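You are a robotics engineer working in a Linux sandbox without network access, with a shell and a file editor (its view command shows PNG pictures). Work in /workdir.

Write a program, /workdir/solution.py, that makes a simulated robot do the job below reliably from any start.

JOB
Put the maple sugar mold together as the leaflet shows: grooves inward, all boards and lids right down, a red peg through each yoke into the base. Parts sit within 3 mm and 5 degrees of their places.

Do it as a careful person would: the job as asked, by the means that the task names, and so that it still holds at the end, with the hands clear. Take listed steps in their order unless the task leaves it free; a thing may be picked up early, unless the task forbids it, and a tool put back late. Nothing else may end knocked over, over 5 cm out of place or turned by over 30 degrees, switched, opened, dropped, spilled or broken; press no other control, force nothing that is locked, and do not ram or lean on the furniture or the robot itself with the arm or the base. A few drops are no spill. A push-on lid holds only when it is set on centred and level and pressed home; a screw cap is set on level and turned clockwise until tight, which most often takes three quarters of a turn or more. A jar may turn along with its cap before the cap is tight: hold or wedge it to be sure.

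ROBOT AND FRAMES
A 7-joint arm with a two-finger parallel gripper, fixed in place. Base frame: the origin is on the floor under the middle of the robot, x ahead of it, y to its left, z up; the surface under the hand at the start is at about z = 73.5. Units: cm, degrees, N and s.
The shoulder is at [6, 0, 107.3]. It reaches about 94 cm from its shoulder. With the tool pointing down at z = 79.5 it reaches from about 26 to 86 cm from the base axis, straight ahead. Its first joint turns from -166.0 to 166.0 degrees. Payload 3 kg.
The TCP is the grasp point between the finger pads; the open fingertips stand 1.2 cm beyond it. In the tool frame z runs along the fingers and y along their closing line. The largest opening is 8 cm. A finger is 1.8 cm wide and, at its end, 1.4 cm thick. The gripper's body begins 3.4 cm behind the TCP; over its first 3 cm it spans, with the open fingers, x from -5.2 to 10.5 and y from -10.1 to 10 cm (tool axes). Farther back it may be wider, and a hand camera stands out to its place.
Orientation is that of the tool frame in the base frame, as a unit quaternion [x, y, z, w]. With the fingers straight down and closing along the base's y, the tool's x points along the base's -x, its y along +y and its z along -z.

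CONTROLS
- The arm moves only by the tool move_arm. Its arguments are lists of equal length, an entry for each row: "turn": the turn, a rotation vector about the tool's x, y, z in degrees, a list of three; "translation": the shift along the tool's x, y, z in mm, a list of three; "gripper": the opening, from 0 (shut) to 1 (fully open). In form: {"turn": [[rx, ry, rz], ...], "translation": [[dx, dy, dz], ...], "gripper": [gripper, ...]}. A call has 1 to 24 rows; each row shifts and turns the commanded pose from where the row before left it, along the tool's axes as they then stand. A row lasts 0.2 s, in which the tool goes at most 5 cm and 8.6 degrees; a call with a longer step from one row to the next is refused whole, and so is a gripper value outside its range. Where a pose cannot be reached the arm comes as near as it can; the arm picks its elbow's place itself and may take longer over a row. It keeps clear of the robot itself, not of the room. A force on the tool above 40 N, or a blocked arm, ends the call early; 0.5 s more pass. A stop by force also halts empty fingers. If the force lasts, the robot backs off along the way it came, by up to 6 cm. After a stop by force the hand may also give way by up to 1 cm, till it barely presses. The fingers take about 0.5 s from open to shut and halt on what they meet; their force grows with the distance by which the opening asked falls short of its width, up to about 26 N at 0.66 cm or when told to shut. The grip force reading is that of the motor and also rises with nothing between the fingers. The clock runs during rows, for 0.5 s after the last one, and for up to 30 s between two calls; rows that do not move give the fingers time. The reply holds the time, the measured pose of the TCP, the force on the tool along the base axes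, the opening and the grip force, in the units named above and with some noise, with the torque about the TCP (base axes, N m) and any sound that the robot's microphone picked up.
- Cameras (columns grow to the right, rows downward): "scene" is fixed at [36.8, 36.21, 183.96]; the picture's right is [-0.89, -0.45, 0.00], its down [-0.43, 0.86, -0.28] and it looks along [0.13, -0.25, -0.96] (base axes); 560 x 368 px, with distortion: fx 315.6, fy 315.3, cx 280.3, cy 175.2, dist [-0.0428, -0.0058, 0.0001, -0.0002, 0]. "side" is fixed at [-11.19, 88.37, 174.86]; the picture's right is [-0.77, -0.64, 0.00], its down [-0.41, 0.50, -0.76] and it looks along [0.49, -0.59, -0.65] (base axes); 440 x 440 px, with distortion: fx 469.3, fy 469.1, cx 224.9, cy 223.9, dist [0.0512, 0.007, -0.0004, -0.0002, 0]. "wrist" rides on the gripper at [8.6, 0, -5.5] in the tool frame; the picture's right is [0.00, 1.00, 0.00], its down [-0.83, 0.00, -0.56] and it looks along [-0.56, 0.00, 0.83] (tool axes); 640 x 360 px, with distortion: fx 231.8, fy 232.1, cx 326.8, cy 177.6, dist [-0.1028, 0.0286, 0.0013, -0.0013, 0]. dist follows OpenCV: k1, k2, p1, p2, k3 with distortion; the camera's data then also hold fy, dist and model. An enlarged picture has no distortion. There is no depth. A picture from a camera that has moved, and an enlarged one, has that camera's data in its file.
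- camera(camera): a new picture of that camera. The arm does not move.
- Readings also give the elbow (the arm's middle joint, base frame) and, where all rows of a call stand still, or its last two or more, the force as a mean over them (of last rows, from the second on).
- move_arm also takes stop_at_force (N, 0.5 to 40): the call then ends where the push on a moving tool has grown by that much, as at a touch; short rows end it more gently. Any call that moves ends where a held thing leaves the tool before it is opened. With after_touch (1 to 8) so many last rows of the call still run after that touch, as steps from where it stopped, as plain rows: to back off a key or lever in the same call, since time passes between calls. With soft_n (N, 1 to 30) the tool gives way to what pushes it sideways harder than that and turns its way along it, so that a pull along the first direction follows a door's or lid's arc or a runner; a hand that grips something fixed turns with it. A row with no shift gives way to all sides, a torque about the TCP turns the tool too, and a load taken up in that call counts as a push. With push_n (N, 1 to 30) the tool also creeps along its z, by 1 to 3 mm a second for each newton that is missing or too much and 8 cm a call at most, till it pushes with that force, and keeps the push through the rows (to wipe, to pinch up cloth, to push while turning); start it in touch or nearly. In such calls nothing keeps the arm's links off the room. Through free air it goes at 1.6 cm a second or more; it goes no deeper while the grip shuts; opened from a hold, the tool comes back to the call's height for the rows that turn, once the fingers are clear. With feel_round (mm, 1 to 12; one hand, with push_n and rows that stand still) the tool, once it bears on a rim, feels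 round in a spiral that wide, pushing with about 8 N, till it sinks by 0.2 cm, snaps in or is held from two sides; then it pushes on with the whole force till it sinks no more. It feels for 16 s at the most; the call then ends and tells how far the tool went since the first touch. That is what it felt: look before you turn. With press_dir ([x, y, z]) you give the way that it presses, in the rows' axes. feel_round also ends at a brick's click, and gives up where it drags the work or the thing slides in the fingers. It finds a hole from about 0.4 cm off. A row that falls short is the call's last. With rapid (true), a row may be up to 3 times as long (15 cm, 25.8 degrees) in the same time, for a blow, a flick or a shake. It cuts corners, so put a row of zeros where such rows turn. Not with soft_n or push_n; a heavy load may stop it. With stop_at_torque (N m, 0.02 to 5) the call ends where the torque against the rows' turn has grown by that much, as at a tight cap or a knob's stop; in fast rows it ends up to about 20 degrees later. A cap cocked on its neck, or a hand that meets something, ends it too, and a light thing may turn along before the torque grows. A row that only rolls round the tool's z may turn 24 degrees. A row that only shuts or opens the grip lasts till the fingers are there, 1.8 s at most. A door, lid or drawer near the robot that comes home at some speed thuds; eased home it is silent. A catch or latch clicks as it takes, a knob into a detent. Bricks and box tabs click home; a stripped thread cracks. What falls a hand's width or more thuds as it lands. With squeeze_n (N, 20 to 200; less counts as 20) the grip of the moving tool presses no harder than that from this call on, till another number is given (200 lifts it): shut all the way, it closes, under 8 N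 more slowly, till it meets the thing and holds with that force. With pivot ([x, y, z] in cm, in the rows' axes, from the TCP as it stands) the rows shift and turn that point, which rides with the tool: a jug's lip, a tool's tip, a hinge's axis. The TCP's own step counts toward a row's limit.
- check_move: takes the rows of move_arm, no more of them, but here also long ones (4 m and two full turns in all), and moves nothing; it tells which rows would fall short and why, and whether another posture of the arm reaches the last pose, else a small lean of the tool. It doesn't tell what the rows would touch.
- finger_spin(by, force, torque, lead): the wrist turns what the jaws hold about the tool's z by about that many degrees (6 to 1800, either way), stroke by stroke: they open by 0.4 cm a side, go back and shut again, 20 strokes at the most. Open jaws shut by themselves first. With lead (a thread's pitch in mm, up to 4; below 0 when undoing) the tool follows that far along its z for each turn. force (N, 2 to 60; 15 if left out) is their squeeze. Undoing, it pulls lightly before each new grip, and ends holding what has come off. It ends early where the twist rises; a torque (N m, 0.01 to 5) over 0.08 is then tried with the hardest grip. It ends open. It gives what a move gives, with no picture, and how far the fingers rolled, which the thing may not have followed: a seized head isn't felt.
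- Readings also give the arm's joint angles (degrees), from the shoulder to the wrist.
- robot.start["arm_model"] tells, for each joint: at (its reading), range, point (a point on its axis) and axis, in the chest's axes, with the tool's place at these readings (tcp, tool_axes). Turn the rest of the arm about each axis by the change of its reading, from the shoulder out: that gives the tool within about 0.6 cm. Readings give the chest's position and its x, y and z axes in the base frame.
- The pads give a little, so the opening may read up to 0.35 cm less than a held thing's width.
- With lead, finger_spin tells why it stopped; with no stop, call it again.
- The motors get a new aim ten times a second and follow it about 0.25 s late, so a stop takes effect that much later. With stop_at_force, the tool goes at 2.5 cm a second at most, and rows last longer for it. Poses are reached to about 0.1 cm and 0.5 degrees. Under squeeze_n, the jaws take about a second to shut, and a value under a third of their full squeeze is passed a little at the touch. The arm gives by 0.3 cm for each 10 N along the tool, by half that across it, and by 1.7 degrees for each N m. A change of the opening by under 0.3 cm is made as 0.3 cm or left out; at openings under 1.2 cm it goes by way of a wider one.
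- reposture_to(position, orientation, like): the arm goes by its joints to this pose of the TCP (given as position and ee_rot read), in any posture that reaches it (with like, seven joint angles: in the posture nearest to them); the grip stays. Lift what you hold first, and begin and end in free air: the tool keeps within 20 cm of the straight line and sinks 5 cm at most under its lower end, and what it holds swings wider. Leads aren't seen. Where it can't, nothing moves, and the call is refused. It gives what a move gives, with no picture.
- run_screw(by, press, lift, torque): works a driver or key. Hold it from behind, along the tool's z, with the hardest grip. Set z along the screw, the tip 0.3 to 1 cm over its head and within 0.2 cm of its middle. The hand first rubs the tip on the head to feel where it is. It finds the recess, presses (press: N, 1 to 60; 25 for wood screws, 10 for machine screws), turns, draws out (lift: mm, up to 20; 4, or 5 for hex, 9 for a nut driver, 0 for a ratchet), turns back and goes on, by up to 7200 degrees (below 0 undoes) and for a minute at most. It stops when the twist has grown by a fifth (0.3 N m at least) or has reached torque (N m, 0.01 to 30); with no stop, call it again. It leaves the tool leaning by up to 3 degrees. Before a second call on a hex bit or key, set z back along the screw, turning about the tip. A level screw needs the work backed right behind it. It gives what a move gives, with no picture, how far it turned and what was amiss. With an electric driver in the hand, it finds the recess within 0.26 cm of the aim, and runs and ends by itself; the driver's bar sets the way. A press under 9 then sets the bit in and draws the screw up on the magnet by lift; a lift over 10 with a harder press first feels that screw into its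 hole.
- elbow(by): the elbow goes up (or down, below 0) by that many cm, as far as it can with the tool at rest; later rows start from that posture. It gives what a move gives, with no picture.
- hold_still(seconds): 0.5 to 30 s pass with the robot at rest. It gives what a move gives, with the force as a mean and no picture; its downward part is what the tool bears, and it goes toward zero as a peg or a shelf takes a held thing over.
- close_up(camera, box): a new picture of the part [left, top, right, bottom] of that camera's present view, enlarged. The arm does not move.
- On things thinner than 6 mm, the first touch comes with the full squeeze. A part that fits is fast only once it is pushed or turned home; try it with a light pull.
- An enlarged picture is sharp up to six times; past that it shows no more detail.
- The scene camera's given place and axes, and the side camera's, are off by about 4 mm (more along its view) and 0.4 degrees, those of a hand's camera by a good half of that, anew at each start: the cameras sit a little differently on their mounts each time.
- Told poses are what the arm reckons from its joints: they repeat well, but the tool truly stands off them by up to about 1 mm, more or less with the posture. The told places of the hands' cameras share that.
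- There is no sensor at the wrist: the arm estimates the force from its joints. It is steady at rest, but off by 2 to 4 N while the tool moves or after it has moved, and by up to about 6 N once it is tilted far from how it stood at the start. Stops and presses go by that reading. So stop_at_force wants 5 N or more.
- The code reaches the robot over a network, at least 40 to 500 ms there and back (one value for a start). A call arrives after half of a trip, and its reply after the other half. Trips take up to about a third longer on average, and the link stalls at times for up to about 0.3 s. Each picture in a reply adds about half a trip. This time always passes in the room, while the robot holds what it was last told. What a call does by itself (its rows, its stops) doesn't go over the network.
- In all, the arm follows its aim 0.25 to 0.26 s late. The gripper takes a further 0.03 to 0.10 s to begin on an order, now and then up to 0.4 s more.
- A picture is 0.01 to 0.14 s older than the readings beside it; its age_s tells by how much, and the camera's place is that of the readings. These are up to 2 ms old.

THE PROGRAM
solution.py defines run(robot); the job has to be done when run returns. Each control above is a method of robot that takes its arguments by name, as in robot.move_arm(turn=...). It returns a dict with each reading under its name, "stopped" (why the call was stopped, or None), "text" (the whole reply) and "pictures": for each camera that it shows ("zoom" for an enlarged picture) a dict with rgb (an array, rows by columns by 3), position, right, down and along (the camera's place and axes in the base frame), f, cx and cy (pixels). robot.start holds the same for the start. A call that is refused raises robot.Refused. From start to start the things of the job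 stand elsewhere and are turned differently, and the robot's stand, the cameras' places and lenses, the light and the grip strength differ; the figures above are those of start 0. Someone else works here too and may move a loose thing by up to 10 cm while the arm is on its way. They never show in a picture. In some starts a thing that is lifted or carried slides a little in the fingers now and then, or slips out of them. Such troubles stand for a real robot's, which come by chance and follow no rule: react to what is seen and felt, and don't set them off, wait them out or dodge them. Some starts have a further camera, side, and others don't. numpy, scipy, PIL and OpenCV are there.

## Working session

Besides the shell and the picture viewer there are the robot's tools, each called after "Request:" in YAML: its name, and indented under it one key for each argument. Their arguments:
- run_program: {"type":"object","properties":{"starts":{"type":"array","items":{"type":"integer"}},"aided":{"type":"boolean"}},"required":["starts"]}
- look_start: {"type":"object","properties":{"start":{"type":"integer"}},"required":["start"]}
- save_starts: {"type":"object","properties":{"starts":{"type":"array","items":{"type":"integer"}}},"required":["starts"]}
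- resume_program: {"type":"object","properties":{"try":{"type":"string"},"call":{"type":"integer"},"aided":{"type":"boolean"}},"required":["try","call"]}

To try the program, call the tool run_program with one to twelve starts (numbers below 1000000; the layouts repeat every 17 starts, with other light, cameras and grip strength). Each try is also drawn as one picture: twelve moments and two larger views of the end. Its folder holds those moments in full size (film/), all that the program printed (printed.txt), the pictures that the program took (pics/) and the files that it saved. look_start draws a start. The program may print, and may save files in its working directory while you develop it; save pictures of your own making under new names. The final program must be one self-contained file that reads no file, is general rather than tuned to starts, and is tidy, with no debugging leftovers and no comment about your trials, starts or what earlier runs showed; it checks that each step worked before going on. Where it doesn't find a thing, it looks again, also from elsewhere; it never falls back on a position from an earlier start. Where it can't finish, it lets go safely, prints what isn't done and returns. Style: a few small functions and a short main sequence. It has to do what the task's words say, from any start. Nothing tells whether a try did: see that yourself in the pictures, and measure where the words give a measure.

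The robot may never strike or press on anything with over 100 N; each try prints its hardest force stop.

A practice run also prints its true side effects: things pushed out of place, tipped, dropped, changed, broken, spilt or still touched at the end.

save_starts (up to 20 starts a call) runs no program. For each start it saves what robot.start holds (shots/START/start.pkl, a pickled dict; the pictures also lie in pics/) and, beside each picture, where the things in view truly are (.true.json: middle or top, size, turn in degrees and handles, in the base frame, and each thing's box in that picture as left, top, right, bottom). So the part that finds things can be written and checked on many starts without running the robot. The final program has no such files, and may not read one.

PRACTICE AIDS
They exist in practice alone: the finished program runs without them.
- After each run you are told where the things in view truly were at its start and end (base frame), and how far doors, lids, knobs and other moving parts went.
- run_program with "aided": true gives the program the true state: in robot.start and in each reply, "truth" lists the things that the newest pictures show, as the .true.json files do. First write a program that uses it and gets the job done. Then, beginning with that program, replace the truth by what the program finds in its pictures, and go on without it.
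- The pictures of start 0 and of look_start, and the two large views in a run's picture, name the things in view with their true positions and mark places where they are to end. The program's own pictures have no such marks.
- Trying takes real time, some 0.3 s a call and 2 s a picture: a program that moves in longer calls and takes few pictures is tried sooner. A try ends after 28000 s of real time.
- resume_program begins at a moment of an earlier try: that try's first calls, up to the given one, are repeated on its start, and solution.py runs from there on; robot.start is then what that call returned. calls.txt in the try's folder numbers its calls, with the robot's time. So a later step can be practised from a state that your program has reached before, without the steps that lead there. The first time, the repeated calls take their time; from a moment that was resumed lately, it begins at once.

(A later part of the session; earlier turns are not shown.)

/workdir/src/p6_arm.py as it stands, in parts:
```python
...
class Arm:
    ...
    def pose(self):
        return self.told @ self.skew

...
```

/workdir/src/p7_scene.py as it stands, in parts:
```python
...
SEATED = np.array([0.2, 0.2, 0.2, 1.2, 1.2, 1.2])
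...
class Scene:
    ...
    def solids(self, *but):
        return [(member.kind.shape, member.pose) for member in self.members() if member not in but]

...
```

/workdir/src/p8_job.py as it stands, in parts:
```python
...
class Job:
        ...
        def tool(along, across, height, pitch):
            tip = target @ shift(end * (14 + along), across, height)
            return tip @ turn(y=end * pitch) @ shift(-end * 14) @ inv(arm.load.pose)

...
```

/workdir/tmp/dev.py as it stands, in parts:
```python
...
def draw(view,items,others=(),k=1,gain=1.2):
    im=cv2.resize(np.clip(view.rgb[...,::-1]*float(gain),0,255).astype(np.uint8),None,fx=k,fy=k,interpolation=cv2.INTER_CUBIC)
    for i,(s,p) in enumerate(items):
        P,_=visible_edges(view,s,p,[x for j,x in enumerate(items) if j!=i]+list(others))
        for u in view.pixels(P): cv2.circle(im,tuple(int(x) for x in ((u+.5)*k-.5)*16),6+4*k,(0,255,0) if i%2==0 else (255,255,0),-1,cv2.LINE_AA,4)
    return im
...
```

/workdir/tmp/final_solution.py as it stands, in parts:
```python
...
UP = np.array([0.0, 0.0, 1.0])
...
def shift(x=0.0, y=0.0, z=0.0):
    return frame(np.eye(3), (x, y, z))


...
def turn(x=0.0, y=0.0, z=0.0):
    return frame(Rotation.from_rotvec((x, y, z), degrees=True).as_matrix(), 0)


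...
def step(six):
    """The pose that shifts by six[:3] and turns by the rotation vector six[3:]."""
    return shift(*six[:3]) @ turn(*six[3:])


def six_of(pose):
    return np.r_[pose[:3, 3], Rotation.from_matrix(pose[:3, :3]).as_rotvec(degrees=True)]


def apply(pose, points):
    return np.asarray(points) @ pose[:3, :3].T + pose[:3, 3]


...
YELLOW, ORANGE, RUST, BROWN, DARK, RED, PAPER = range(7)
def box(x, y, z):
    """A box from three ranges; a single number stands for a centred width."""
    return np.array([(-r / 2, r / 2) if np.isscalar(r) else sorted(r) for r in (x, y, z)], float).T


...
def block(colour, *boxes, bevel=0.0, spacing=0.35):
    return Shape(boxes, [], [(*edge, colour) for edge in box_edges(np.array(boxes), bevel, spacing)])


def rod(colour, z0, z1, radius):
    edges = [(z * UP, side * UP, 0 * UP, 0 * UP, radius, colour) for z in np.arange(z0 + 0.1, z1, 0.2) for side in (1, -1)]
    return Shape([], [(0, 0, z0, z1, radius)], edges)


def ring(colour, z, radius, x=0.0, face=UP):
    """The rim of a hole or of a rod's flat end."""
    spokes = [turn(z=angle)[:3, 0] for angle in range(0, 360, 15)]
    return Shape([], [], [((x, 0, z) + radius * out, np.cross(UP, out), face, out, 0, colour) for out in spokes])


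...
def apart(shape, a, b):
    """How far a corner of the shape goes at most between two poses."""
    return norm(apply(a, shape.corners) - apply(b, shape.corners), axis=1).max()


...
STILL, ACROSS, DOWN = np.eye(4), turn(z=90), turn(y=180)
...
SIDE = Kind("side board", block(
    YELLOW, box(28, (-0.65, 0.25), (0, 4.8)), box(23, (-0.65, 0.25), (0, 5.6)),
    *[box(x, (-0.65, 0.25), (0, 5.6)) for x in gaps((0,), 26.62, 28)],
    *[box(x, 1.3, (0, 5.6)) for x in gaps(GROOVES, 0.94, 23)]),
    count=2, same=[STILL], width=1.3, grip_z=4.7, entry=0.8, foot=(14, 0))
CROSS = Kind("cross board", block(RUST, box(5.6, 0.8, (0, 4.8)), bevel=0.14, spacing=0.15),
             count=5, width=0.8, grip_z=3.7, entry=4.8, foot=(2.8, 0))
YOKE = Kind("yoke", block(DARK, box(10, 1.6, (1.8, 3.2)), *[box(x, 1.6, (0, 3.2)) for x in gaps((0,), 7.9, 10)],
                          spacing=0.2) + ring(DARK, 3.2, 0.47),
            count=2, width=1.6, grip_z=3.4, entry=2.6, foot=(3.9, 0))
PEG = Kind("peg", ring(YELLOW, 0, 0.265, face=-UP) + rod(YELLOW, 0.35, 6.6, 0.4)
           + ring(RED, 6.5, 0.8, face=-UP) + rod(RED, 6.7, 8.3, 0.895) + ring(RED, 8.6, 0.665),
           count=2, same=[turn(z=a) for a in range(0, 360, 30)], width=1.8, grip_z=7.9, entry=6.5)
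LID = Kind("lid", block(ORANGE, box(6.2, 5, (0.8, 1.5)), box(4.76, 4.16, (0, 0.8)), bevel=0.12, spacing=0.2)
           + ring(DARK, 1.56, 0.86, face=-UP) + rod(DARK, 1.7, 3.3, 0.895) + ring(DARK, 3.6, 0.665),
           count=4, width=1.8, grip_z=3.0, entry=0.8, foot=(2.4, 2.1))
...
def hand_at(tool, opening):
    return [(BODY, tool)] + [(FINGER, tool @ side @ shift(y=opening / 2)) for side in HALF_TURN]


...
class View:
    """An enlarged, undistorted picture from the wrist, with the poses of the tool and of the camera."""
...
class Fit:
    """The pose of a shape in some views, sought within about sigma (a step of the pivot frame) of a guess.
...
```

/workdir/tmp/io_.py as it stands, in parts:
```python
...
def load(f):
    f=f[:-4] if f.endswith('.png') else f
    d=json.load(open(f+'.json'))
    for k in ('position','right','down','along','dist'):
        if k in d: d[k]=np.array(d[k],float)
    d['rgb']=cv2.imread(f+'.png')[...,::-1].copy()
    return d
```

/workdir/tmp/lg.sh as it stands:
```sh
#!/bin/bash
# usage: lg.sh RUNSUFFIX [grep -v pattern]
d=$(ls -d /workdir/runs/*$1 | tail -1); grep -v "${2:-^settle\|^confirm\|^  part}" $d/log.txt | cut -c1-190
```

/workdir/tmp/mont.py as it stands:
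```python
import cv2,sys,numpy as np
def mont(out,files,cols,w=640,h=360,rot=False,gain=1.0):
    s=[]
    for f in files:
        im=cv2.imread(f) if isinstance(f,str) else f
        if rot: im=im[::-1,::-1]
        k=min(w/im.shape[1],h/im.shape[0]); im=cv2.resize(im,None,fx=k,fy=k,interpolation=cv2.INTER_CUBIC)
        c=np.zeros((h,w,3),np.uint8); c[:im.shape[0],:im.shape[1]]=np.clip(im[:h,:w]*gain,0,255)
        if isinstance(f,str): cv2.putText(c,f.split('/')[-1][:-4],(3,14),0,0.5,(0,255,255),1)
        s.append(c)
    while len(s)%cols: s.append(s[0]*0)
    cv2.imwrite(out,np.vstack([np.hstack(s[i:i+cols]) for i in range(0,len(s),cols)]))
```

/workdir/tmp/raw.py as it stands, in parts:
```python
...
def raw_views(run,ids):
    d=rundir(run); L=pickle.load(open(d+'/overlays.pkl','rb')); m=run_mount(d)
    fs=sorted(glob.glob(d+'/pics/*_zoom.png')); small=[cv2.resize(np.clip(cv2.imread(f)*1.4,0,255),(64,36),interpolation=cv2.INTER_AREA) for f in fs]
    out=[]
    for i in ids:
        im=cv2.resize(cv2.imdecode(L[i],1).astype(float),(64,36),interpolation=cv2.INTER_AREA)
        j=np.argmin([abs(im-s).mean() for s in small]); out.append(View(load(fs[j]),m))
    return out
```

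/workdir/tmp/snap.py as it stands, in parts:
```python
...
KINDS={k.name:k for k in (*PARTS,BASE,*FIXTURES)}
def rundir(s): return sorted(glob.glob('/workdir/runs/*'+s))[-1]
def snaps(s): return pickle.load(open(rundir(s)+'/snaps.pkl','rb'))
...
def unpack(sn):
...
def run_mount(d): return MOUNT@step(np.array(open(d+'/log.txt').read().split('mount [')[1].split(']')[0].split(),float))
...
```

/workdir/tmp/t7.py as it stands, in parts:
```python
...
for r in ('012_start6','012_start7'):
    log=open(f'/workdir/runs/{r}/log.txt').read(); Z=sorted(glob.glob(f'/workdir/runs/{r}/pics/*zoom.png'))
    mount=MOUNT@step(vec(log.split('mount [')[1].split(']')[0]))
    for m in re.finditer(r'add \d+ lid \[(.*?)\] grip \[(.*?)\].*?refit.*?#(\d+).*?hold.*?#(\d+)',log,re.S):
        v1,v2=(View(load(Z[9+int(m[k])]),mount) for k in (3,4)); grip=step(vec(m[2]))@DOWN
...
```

View /workdir/tmp/a.png

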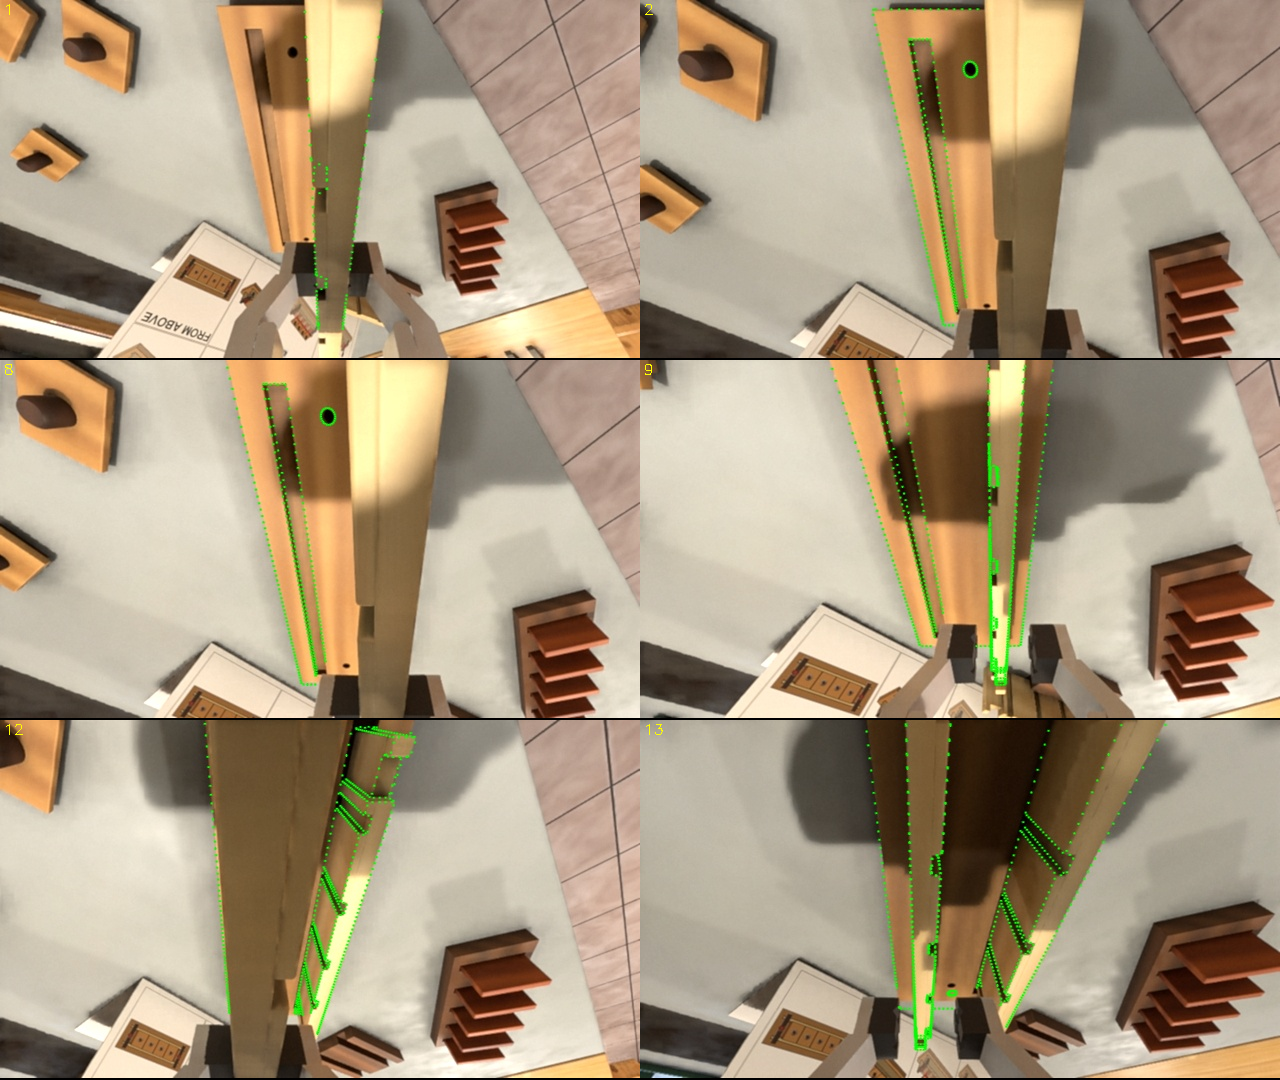

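```bash
cd /workdir; bash tmp/lg.sh 029_start127 'XX' | awk '/TROUBLE/{c++} c>=1&&c<3' | grep -v '^confirm \(lid\|yoke\|peg\|leaflet\|.* rack\|cross\)' | cut -c1-130 | head -14; echo; python3 - <<'EOF'
import glob,re,collections,numpy as np
H=collections.defaultdict(list);L=collections.defaultdict(list);S=collections.defaultdict(list);A=collections.defaultdict(list);B=collections.defaultdict(list)
for f in sorted(glob.glob('/workdir/runs/0[12][0-9]_*/log.txt')):
    if f[14:17]<'015' or '127' in f: continue
    k=None;prev=''
    for l in open(f):
        if l.startswith('=== pick'): k=' '.join(l.split()[2:3])
        if l.startswith('hold'): H[k].append(float(l.split()[1]))
        if prev.startswith('=== pick') and l.startswith('confirm'): L[k].append(float(re.search(r' ([01]\.\d+) ',l)[1]))
        if prev.startswith('hold') and l.startswith('confirm base'): B[k].append(float(l.split()[2]))
        if l.startswith('sits') and prev.startswith('confirm base') and pp.startswith('gap'): S[k].append(float(l.split()[2])); A[k].append(float(l.split()[-2]))
        pp,prev=prev,l
for n,D in (('hold',H),('locate',L),('base',B),('sits',S),('apart',A)):
    for k,v in D.items(): print(n,k,len(v),np.percentile(v,[0,5,25,50,95,100]).round(2))
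EOF
cat tmp/io_.py; ls runs/029_start127/pics | head -30 | tr '\n' ' '
```

```text
TROUBLE the base is not where it was 267.30
confirm base 0.59 3849 [-0.01 -0.96 0.14 -0.13 0.1 0.18]
snap 2 survey
=== insert 3 290.40
hold 0.86 155 [-0.02 0. 0.02 0.03 0.15 -0.01] 0.80 #21
confirm base 0.34 1034 [ 0.07 0.65 -0.05 0.11 -0.07 0.03] #22
TROUBLE the base is not where it was 304.30
confirm base 0.49 3815 [ 0.07 -0.03 0.02 -0.1 -0.03 0.13]
find base [0, 1, 2] 0.64 [ 35.46 50.22 74.09 -0.18 -0.03 -89.99]
snap 3 survey
=== insert 3 328.70
hold 0.86 153 [-0. 0. -0. -0.16 0.1 -0.01] 0.80 #23
confirm base 0.44 991 [ 0.05 -0.02 0.04 0.49 -0.38 0.27] #24

hold side 132 [0.33 0.71 0.85 0.91 1.   1.  ]
hold cross 141 [0.19 0.64 0.84 0.91 0.97 0.99]
hold yoke 58 [0.14 0.72 0.86 0.93 0.97 0.99]
hold peg 56 [0.56 0.66 0.89 0.94 0.98 0.98]
hold lid 92 [0.27 0.48 0.54 0.58 0.71 0.78]
locate side 163 [0.   0.56 0.84 0.88 1.   1.  ]
locate cross 161 [0.08 0.32 0.66 0.79 0.93 0.98]
locate yoke 63 [0.07 0.68 0.81 0.9  0.98 0.98]
locate peg 48 [0.1  0.56 0.68 0.8  0.96 0.99]
locate lid 101 [0.51 0.58 0.61 0.65 0.79 0.85]
base side 88 [0.   0.73 0.82 0.87 0.99 1.  ]
base cross 116 [0.61 0.72 0.78 0.82 0.89 0.93]
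base yoke 46 [0.62 0.63 0.7  0.74 0.88 0.9 ]
base peg 52 [0.68 0.73 0.81 0.85 0.93 0.96]
base lid 60 [0.56 0.68 0.74 0.78 0.88 0.93]
sits side 83 [0.8  0.87 0.9  0.95 1.   1.  ]
sits cross 115 [0.79 0.9  0.94 0.96 1.   1.  ]
sits yoke 46 [0.5  0.68 0.92 0.96 1.   1.  ]
sits peg 46 [0.68 0.77 0.85 0.92 1.   1.  ]
sits lid 87 [0.64 0.82 0.91 0.93 0.96 0.97]
apart side 83 [0.02 0.04 0.07 0.11 0.27 0.28]
apart cross 115 [0.14 0.21 0.26 0.32 0.51 0.57]
apart yoke 46 [0.05 0.06 0.11 0.15 0.3  0.41]
apart peg 46 [0.05 0.07 0.1  0.12 0.2  0.23]
apart lid 87 [0.02 0.06 0.1  0.14 0.27 0.48]
import json,cv2,numpy as np
def load(f):
    f=f[:-4] if f.endswith('.png') else f
    d=json.load(open(f+'.json'))
    for k in ('position','right','down','along','dist'):
        if k in d: d[k]=np.array(d[k],float)
    d['rgb']=cv2.imread(f+'.png')[...,::-1].copy()
    return d
000_scene.json 000_scene.png 000_side.json 000_side.png 000_wrist.json 000_wrist.png 004_zoom.json 004_zoom.png 007_zoom.json 007_zoom.png 011_zoom.json 011_zoom.png 015_zoom.json 015_zoom.png 019_zoom.json 019_zoom.png 022_zoom.json 022_zoom.png 026_zoom.json 026_zoom.png 030_zoom.json 030_zoom.png 033_zoom.json 033_zoom.png 037_zoom.json 037_zoom.png 046_zoom.json 046_zoom.png 048_zoom.json 048_zoom.png 
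```

```bash
cd /workdir/tmp && cat > hd.py <<'EOF'
# dataset of hold views: (kind, view, nominal load pose)
from snap import *
import re,os
def nums(s): return np.array(s.split(),float)
def holds(run,only=None):
    d=rundir(run); ov=pickle.load(open(d+'/overlays.pkl','rb')); mount=run_mount(d)
    small=lambda im:cv2.resize(im,(32,18),interpolation=cv2.INTER_AREA).astype(float)
    files=sorted(glob.glob(d+'/pics/*zoom.png')); th=np.array([small(np.clip(cv2.imread(f)*1.4,0,255).astype(np.uint8)) for f in files])
    out=[]; kind=None
    for l in open(d+'/log.txt'):
        if l.startswith('=== pick'):
            kind=KINDS[l[9:l.index(' [')]]; g=step(nums(re.findall(r'grip \[(.*?)\]',l)[0]))@inv(DOWN); first=True
        if l.startswith('hold') and first and (only is None or kind is only):
            first=False; i=int(l.split('#')[1]); f=files[abs(th-small(cv2.imdecode(ov[i],1))).mean((1,2,3)).argmin()]
            v=View(load(f),mount); opening=float(l.split(']')[1].split()[0]); v.hand=hand_at(v.tool,opening)
            out.append((kind,v,inv(g),opening,float(l.split()[1])))
    return out
EOF
cat > t41.py <<'EOF'
from hd import *
for kind,v,before,op,s in holds('029_start127',SIDE)+holds('029_start126',SIDE)+holds('029_start123',SIDE)+holds('029_start120',SIDE):
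    o=[]
    for x in (0,-.94,.94,-1.9,1.9):
        f=Fit([v],kind.shape,v.tool@shift(x)@before,[0.3,0.03,0.45,0.4,3,0.3],pivot=v.tool); m=six_of(inv(v.tool)@f.pose@inv(before))
        o.append('%.2f %.2f %3d x%.2f z%.2f'%(f.support,f.share,f.count,m[0],m[2]))
    print(s,' | '.join(o))
EOF
python3 t41.py
```

```text
0.58 0.98 0.98  86 x-0.58 z0.11 | 0.88 0.97  86 x-0.63 z0.13 | 0.39 0.69 102 x1.20 z0.17 | 0.19 0.56 126 x-1.50 z0.14 | 0.35 0.59 118 x2.15 z0.15
0.94 0.94 0.95 105 x-0.39 z0.10 | 0.51 0.87 112 x-0.87 z0.24 | 0.61 0.77 108 x0.60 z-0.00 | 0.49 0.80 119 x-1.65 z0.38 | 0.48 0.76 113 x1.80 z-0.24
0.9 0.88 0.94  98 x0.05 z0.03 | 0.29 0.65 121 x-0.85 z0.31 | 0.52 0.82 102 x0.68 z0.02 | 0.40 0.73 121 x-1.48 z0.37 | 0.61 0.86  88 x1.98 z-0.16
0.87 0.87 0.95 146 x0.02 z-0.04 | 0.86 0.93 145 x0.01 z-0.04 | 0.86 0.94 145 x0.02 z-0.05 | 0.27 0.61 132 x-1.31 z0.20 | 0.39 0.56 119 x2.41 z-0.31
1.0 1.00 1.00  81 x-0.08 z0.09 | 0.48 0.83  86 x-0.85 z0.22 | 0.71 0.80  85 x0.85 z-0.04 | 0.31 0.65 103 x-2.00 z0.40 | 0.40 0.69  90 x2.20 z-0.21
0.33 0.34 0.76 182 x0.06 z1.38 | 0.28 0.59 168 x-0.89 z1.47 | 0.74 0.90 181 x0.35 z1.53 | 0.27 0.49 174 x-2.21 z1.34 | 0.27 0.62 163 x1.58 z1.27
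1.0 1.00 1.00  81 x-0.10 z-0.08 | 0.66 0.80  87 x-0.99 z-0.07 | 0.47 0.74  91 x1.37 z-0.01 | 0.14 0.61 106 x-1.40 z-0.04 | 0.39 0.68 105 x2.23 z-0.01
0.89 0.89 0.97  80 x-0.13 z-0.07 | 0.42 0.76  89 x-0.99 z0.03 | 0.48 0.75  87 x1.57 z-0.01 | 0.17 0.59 111 x-1.56 z0.05 | 0.34 0.62  99 x2.30 z-0.00
```

```bash
cd /workdir/tmp && cat > t42.py <<'EOF'
from hd import *
import collections
rng=np.random.default_rng(int(sys.argv[1])); res=[]
for run in sys.argv[2:]:
    H=holds(run); seen=collections.Counter()
    for kind,v,nom,op,s in H:
        seen[kind]+=1
        if seen[kind]>2 or op>3: continue
        twist=3 if kind is LID else .3
        F=lambda before,x,z,p,w:Fit([v],kind.shape,v.tool@shift(x,0,z)@turn(y=p)@before,[0.3*w,0.03,0.45*w,.4,3*w,twist],pivot=v.tool)
        t=max((F(nom,x,0,0,1) for x in (0,0,-.6,.6)),key=lambda f:f.support*f.share)
        if t.support<(.5 if kind is LID else .8): continue
        true=inv(v.tool)@t.pose
        for rep in range(2):
            lim=1.5 if kind in (SIDE,CROSS,YOKE) else .5
            sl=(rng.uniform(-lim,lim),rng.uniform(0,1.0),rng.uniform(-12,12)*(rep))
            before=inv(shift(sl[0],0,sl[1])@turn(y=sl[2]))@true
            fits=[F(before,0,0,0,1)]+[F(before,*q,2) for q in itertools.product((0,-1.3,1.3,-2.6,2.6),(0,.9),(0,-15,15,-30,30))]
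            e=lambda f:apart(kind.shape,f.pose,t.pose) if kind is not PEG else norm(apply(f.pose,[[0,0,0],[0,0,8]])-apply(t.pose,[[0,0,0],[0,0,8]]),axis=1).max()
            res.append((kind.name,t.support,[(f.support,f.share,f.count,e(f)) for f in fits]))
pickle.dump(res,open('t42_%s.pkl'%sys.argv[1],'wb'))
EOF
export OPENBLAS_NUM_THREADS=1; time (python3 t42.py 1 029_start118 029_start119 029_start120 029_start127 026_start100 026_start104 & python3 t42.py 2 029_start123 029_start126 026_start105 026_start107 026_start108 026_start111; wait)
cat > t43.py <<'EOF'
import pickle,numpy as np,collections
R=sum((pickle.load(open('t42_%d.pkl'%i,'rb')) for i in (1,2)),[])
keys={'cap':lambda a:np.minimum(a[:,0],.5)*a[:,1]*a[:,2],'all':lambda a:a[:,0]*a[:,1]*a[:,2],'sqrt':lambda a:a[:,0]*a[:,1]*a[:,2]**.5,'sh2':lambda a:a[:,0]*a[:,1]**3*a[:,2],'sq':lambda a:a[:,0]**.5*a[:,1]**2*a[:,2]}
for k in dict.fromkeys(r[0] for r in R):
    A=[np.array(r[2]) for r in R if r[0]==k]
    print(k,len(A),'wrong narrow supports',sorted([round(float(a[0,0]),2) for a in A if a[0,3]>.3])[-5:],'none right',sum(a[:,3].min()>.3 for a in A))
    print('   ',{n:int(sum(a[f(a).argmax(),3]>.3 for a in A)) for n,f in keys.items()})
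EOF
python3 t43.py
```

```text
side board 44 wrong narrow supports [0.72, 0.72, 0.77, 0.77, 0.78] none right 1
    {'cap': 19, 'all': 10, 'sqrt': 8, 'sh2': 10, 'sq': 11}
cross board 36 wrong narrow supports [0.43, 0.45, 0.53, 0.55, 0.6] none right 0
    {'cap': 6, 'all': 1, 'sqrt': 0, 'sh2': 0, 'sq': 1}
yoke 44 wrong narrow supports [0.5, 0.51, 0.57, 0.57, 0.6] none right 0
    {'cap': 1, 'all': 0, 'sqrt': 0, 'sh2': 0, 'sq': 0}
peg 42 wrong narrow supports [0.55, 0.58, 0.6, 0.65, 0.68] none right 0
    {'cap': 0, 'all': 0, 'sqrt': 0, 'sh2': 0, 'sq': 0}
lid 40 wrong narrow supports [0.45, 0.48, 0.6, 0.66, 0.71] none right 0
    {'cap': 17, 'all': 14, 'sqrt': 8, 'sh2': 8, 'sq': 11}
real	2m4.245s
user	3m59.011s
sys	0m2.085s
```

```bash
cd /workdir/tmp && cat >> t43.py <<'EOF'
for k in ('side board','lid'):
  for r in R:
    a=np.array(r[2]); f=keys['sqrt'](a); i=f.argmax()
    if r[0]==k and a[i,3]>.3:
        ok=np.flatnonzero(a[:,3]<=.3); j=ok[f[ok].argmax()] if len(ok) else i
        print(k,round(r[1],2),a[i].round(2),a[j].round(2),len(ok))
EOF
python3 t43.py | tail -16
```

```text
side board 0.89 [ 0.8   0.97 89.    0.41] [ 0.78  0.97 89.    0.16] 8
side board 0.94 [  0.75   0.93 107.     0.4 ] [  0.75   0.93 107.     0.4 ] 0
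side board 1.0 [ 1.    1.   83.    5.18] [1.0e+00 1.0e+00 8.1e+01 1.0e-02] 4
side board 0.89 [  0.68   0.95 102.     0.33] [  0.52   0.86 111.     0.27] 2
side board 0.83 [ 0.97  0.97 77.    0.68] [ 0.86  0.87 78.    0.2 ] 6
side board 0.88 [ 0.88  0.96 84.    0.4 ] [8.8e-01 9.6e-01 8.0e+01 1.0e-02] 4
side board 0.92 [ 0.94  0.95 81.    0.38] [9.2e-01 9.3e-01 8.3e+01 3.0e-02] 2
side board 0.92 [ 0.97  0.98 81.    0.4 ] [ 0.75  0.93 83.    0.24] 1
lid 0.71 [  0.66   0.79 146.     0.56] [7.10e-01 7.60e-01 1.25e+02 1.00e-02] 6
lid 0.71 [  0.64   0.78 147.     0.57] [  0.69   0.78 125.     0.28] 5
lid 0.56 [  0.52   0.69 156.     0.6 ] [5.70e-01 6.80e-01 1.25e+02 1.00e-02] 6
lid 0.56 [  0.63   0.74 125.     0.38] [  0.61   0.67 126.     0.23] 3
lid 0.62 [  0.72   0.81 126.     0.3 ] [  0.7    0.79 125.     0.29] 7
lid 0.53 [  0.58   0.65 127.     0.34] [5.50e-01 6.40e-01 1.26e+02 2.00e-02] 4
lid 0.57 [  0.64   0.74 133.     0.36] [5.60e-01 6.70e-01 1.32e+02 2.00e-02] 3
lid 0.57 [  0.64   0.73 133.     0.35] [5.60e-01 7.00e-01 1.33e+02 3.00e-02] 4
```

```bash
cd /workdir/tmp && cat > t44.py <<'EOF'
from hd import *
import collections
for run in sys.argv[1:]:
    seen=collections.Counter()
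    for kind,v,nom,op,s in holds(run):
        if op>3: continue
        twist=3 if kind is LID else .3
        F=lambda x,z,p,w:Fit([v],kind.shape,v.tool@shift(x,0,z)@turn(y=p)@nom,[0.3*w,0.03,0.45*w,.4,3*w,twist],pivot=v.tool)
        t=F(0,0,0,1); key=lambda f:f.support*f.share*f.count**.5/(1+norm((f.pose-v.tool@nom)[:3,3])/40)
        b=max((F(*q,2) for q in itertools.product((0,-1.3,1.3,-2.6,2.6),(0,.9),(0,-15,15,-30,30))),key=key)
        d=apart(kind.shape,b.pose,t.pose) if kind is not PEG else norm((b.pose-t.pose)[:3,3])
        if d>.12 and key(b)>1.05*key(t): print(run[-3:],kind.name,'run %.2f narrow %.2f wide %.2f ratio %.2f d %.2f'%(s,t.support,b.support,key(b)/key(t),d),six_of(inv(v.tool)@b.pose@inv(nom))[[0,2,4,5]].round(1),flush=True)
EOF
export OPENBLAS_NUM_THREADS=1; (python3 t44.py 029_start118 029_start119 029_start120 029_start127 026_start100 026_start104 & python3 t44.py 029_start123 029_start126 026_start105 026_start107 026_start108 026_start111; wait) | sort -k2,2 | cut -c1-100
```

```text
108 cross board run 0.70 narrow 0.71 wide 0.88 ratio 1.27 d 0.15 [-0.1  0.  -0.6 -0. ]
111 cross board run 0.92 narrow 0.64 wide 0.91 ratio 1.59 d 0.38 [-0.1  0.1  1.5  0.4]
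118 cross board run 0.30 narrow 0.25 wide 0.92 ratio 6.38 d 1.04 [-0.1  2.   1.  -0.2]
123 cross board run 0.79 narrow 0.79 wide 0.91 ratio 1.29 d 0.25 [-0.   1.4  0.8 -0.1]
127 cross board run 0.84 narrow 0.84 wide 0.81 ratio 1.07 d 0.37 [-0.1 -0.1  3.8  0. ]
127 cross board run 0.86 narrow 0.81 wide 0.86 ratio 1.20 d 0.27 [-0.1 -0.1  2.1  0. ]
100 lid run 0.54 narrow 0.54 wide 0.58 ratio 1.22 d 0.65 [-0.1  0.1  6.8  0.1]
100 lid run 0.63 narrow 0.54 wide 0.69 ratio 1.49 d 0.34 [-0.1  0.1  3.  -0.2]
104 lid run 0.68 narrow 0.67 wide 0.66 ratio 1.21 d 0.43 [-0.1  0.1  4.4 -0.5]
104 lid run 0.71 narrow 0.71 wide 0.81 ratio 1.23 d 0.13 [ 0.1  0.6 -1.1  0. ]
105 lid run 0.53 narrow 0.53 wide 0.58 ratio 1.15 d 0.36 [-0.   0.1  2.8 -0. ]
107 lid run 0.67 narrow 0.68 wide 0.75 ratio 1.13 d 0.54 [ 0.4 -0.   1.6 -0.3]
108 lid run 0.54 narrow 0.52 wide 0.62 ratio 1.30 d 0.38 [-0.1  0.   3.  -0.3]
108 lid run 0.57 narrow 0.53 wide 0.65 ratio 1.40 d 0.36 [-0.1  0.1  3.1 -0.3]
119 lid run 0.54 narrow 0.54 wide 0.59 ratio 1.13 d 0.30 [-0.   0.1  2.4  0.1]
120 lid run 0.72 narrow 0.71 wide 0.72 ratio 1.08 d 0.28 [-0.2  0.   2.9 -0. ]
123 side board run 0.33 narrow 0.34 wide 0.80 ratio 2.82 d 0.68 [0.3 1.6 0.3 0.2]
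127 side board run 0.58 narrow 0.65 wide 0.98 ratio 1.61 d 0.40 [-0.6  0.1  0.6  0.2]
```

```bash
cd /workdir/tmp && cat > t45.py <<'EOF'
from hd import *
ims=[]
for run in ('026_start108','026_start100'):
    kind,v,nom,op,s=holds(run,LID)[0]
    t=Fit([v],kind.shape,v.tool@nom,[0.03,0.03,0.03,.1,.1,3],pivot=v.tool); print(t.support,t.moved)
    ims+= [draw(v,[],k=1,gain=1.3),draw(v,[(kind.shape,t.pose)],k=1,gain=1.3)]
mont('a.png',ims,2)
EOF
python3 t45.py
```

```text
0.5362679499255962 [ 0.01  0.03 -0.03  0.01  0.    0.27]
0.576883558885103 [-0.01  0.02 -0.04  0.   -0.   -0.15]
```

View /workdir/tmp/a.png

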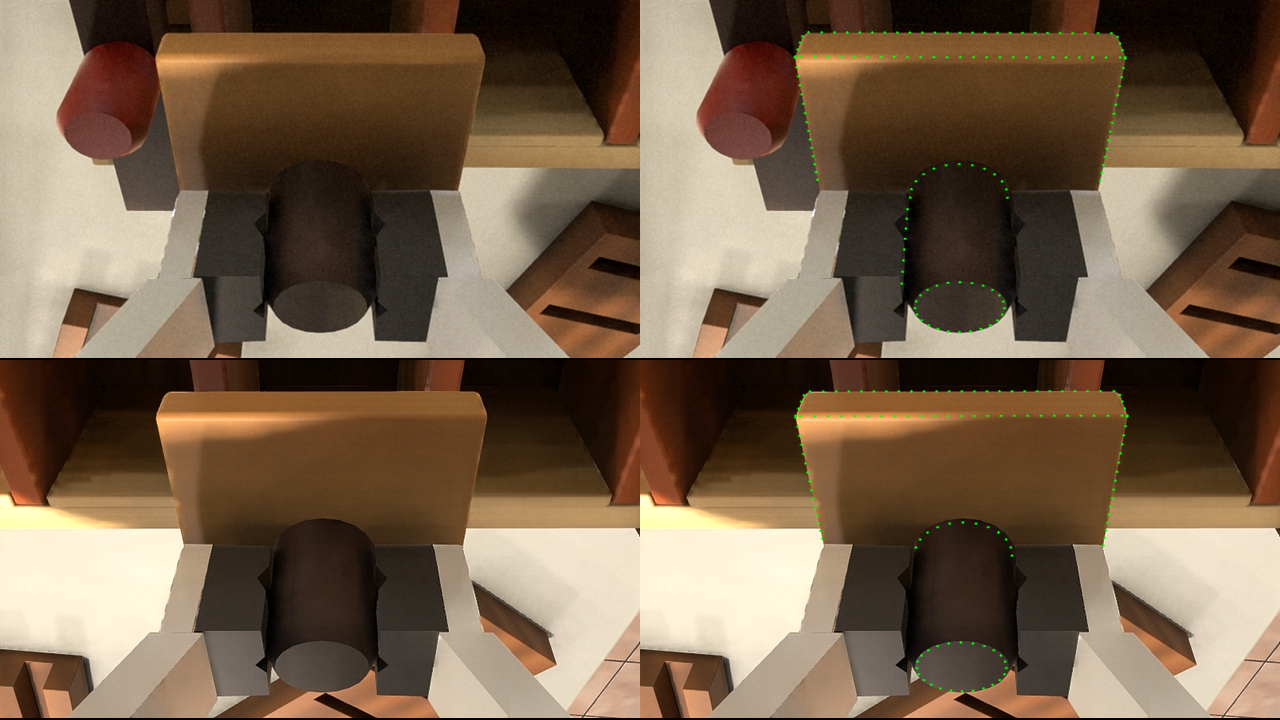

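```bash
cd /workdir/tmp && cat > t46.py <<'EOF'
from hd import *
H=[h for run in ('026_start108','026_start100','029_start119','029_start126','026_start105') for h in holds(run,LID)]
SN=[unpack([s for s in snaps(r) if s['what']=='inspect'][-1]) for r in ('026_start108','026_start100','029_start119','029_start126')]
for z,r in ((1.56,.86),(1.5,.86),(1.5,.9),(1.5,.93),(1.55,.9)):
    sh=block(ORANGE, box(6.2, 5, (0.8, 1.5)), box(4.76, 4.16, (0, 0.8)), bevel=0.12, spacing=0.2)+ring(DARK,z,r,face=-UP)+rod(DARK,1.7,3.3,0.895)+ring(DARK,3.6,0.665)
    F=[Fit([v],sh,v.tool@nom,[0.3,0.03,0.45,.4,3,3],pivot=v.tool) for k,v,nom,op,s in H]
    G=[Fit(V,sh,sc.base.parts[s].pose,SEATED,sc.solids(sc.base.parts[s])).support for sc,V in SN for s in range(11,15)]
    print(z,r,np.percentile([f.support for f in F],[0,25,50,75]).round(2),np.median([f.moved for f in F],0).round(2),np.mean(G).round(2))
EOF
python3 t46.py
```

```text
1.56 0.86 [0.48 0.53 0.54 0.61] [ 0.01  0.02 -0.08  0.12 -0.45  0.03] 0.78
1.5 0.86 [0.52 0.57 0.58 0.63] [ 0.03  0.01 -0.08  0.08 -0.51  0.  ] 0.77
1.5 0.9 [0.51 0.57 0.58 0.61] [ 0.02  0.01 -0.08  0.08 -0.57  0.01] 0.78
1.5 0.93 [0.51 0.57 0.59 0.61] [ 0.02  0.01 -0.08  0.08 -0.49 -0.02] 0.78
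1.55 0.9 [0.52 0.57 0.59 0.6 ] [ 0.02  0.01 -0.07  0.04 -0.32  0.03] 0.79
```

```bash
cd /workdir && ls && wc -l src/* && cat tmp/build.sh && cat tmp/ed.py
```

```text
pics
runs
shots
solution.py
src
start0
tmp
   78 src/p1_geometry.py
  123 src/p2_shapes.py
  120 src/p3_parts.py
  147 src/p4_vision.py
  155 src/p5_search.py
  180 src/p6_arm.py
  188 src/p7_scene.py
  659 src/p8_job.py
   24 src/p9_main.py
 1674 total
cd /workdir; (cat src/p[1-8]*.py; echo "PATIENCE, SEED, STOP_AT, TIP, DROP, CHANCE, ROWS = 10, 0, None, {}, {}, 0, (3, 11)"; echo "$1"; cat tmp/debug_head.py src/p9*.py) > solution.py; python3 -c "import solution"
def sub(p,a,b,n=1):
    p='/workdir/src/'+p; s=open(p).read(); assert s.count(a)>=1,(p,a); assert n==0 or s.count(a)==n,(p,a,s.count(a)); open(p,'w').write(s.replace(a,b))
def between(p,a,b,new):
    p='/workdir/src/'+p; s=open(p).read(); i=s.index(a); j=s.index(b,i+1) if b else len(s); open(p,'w').write(s[:i]+new+s[j:])
```

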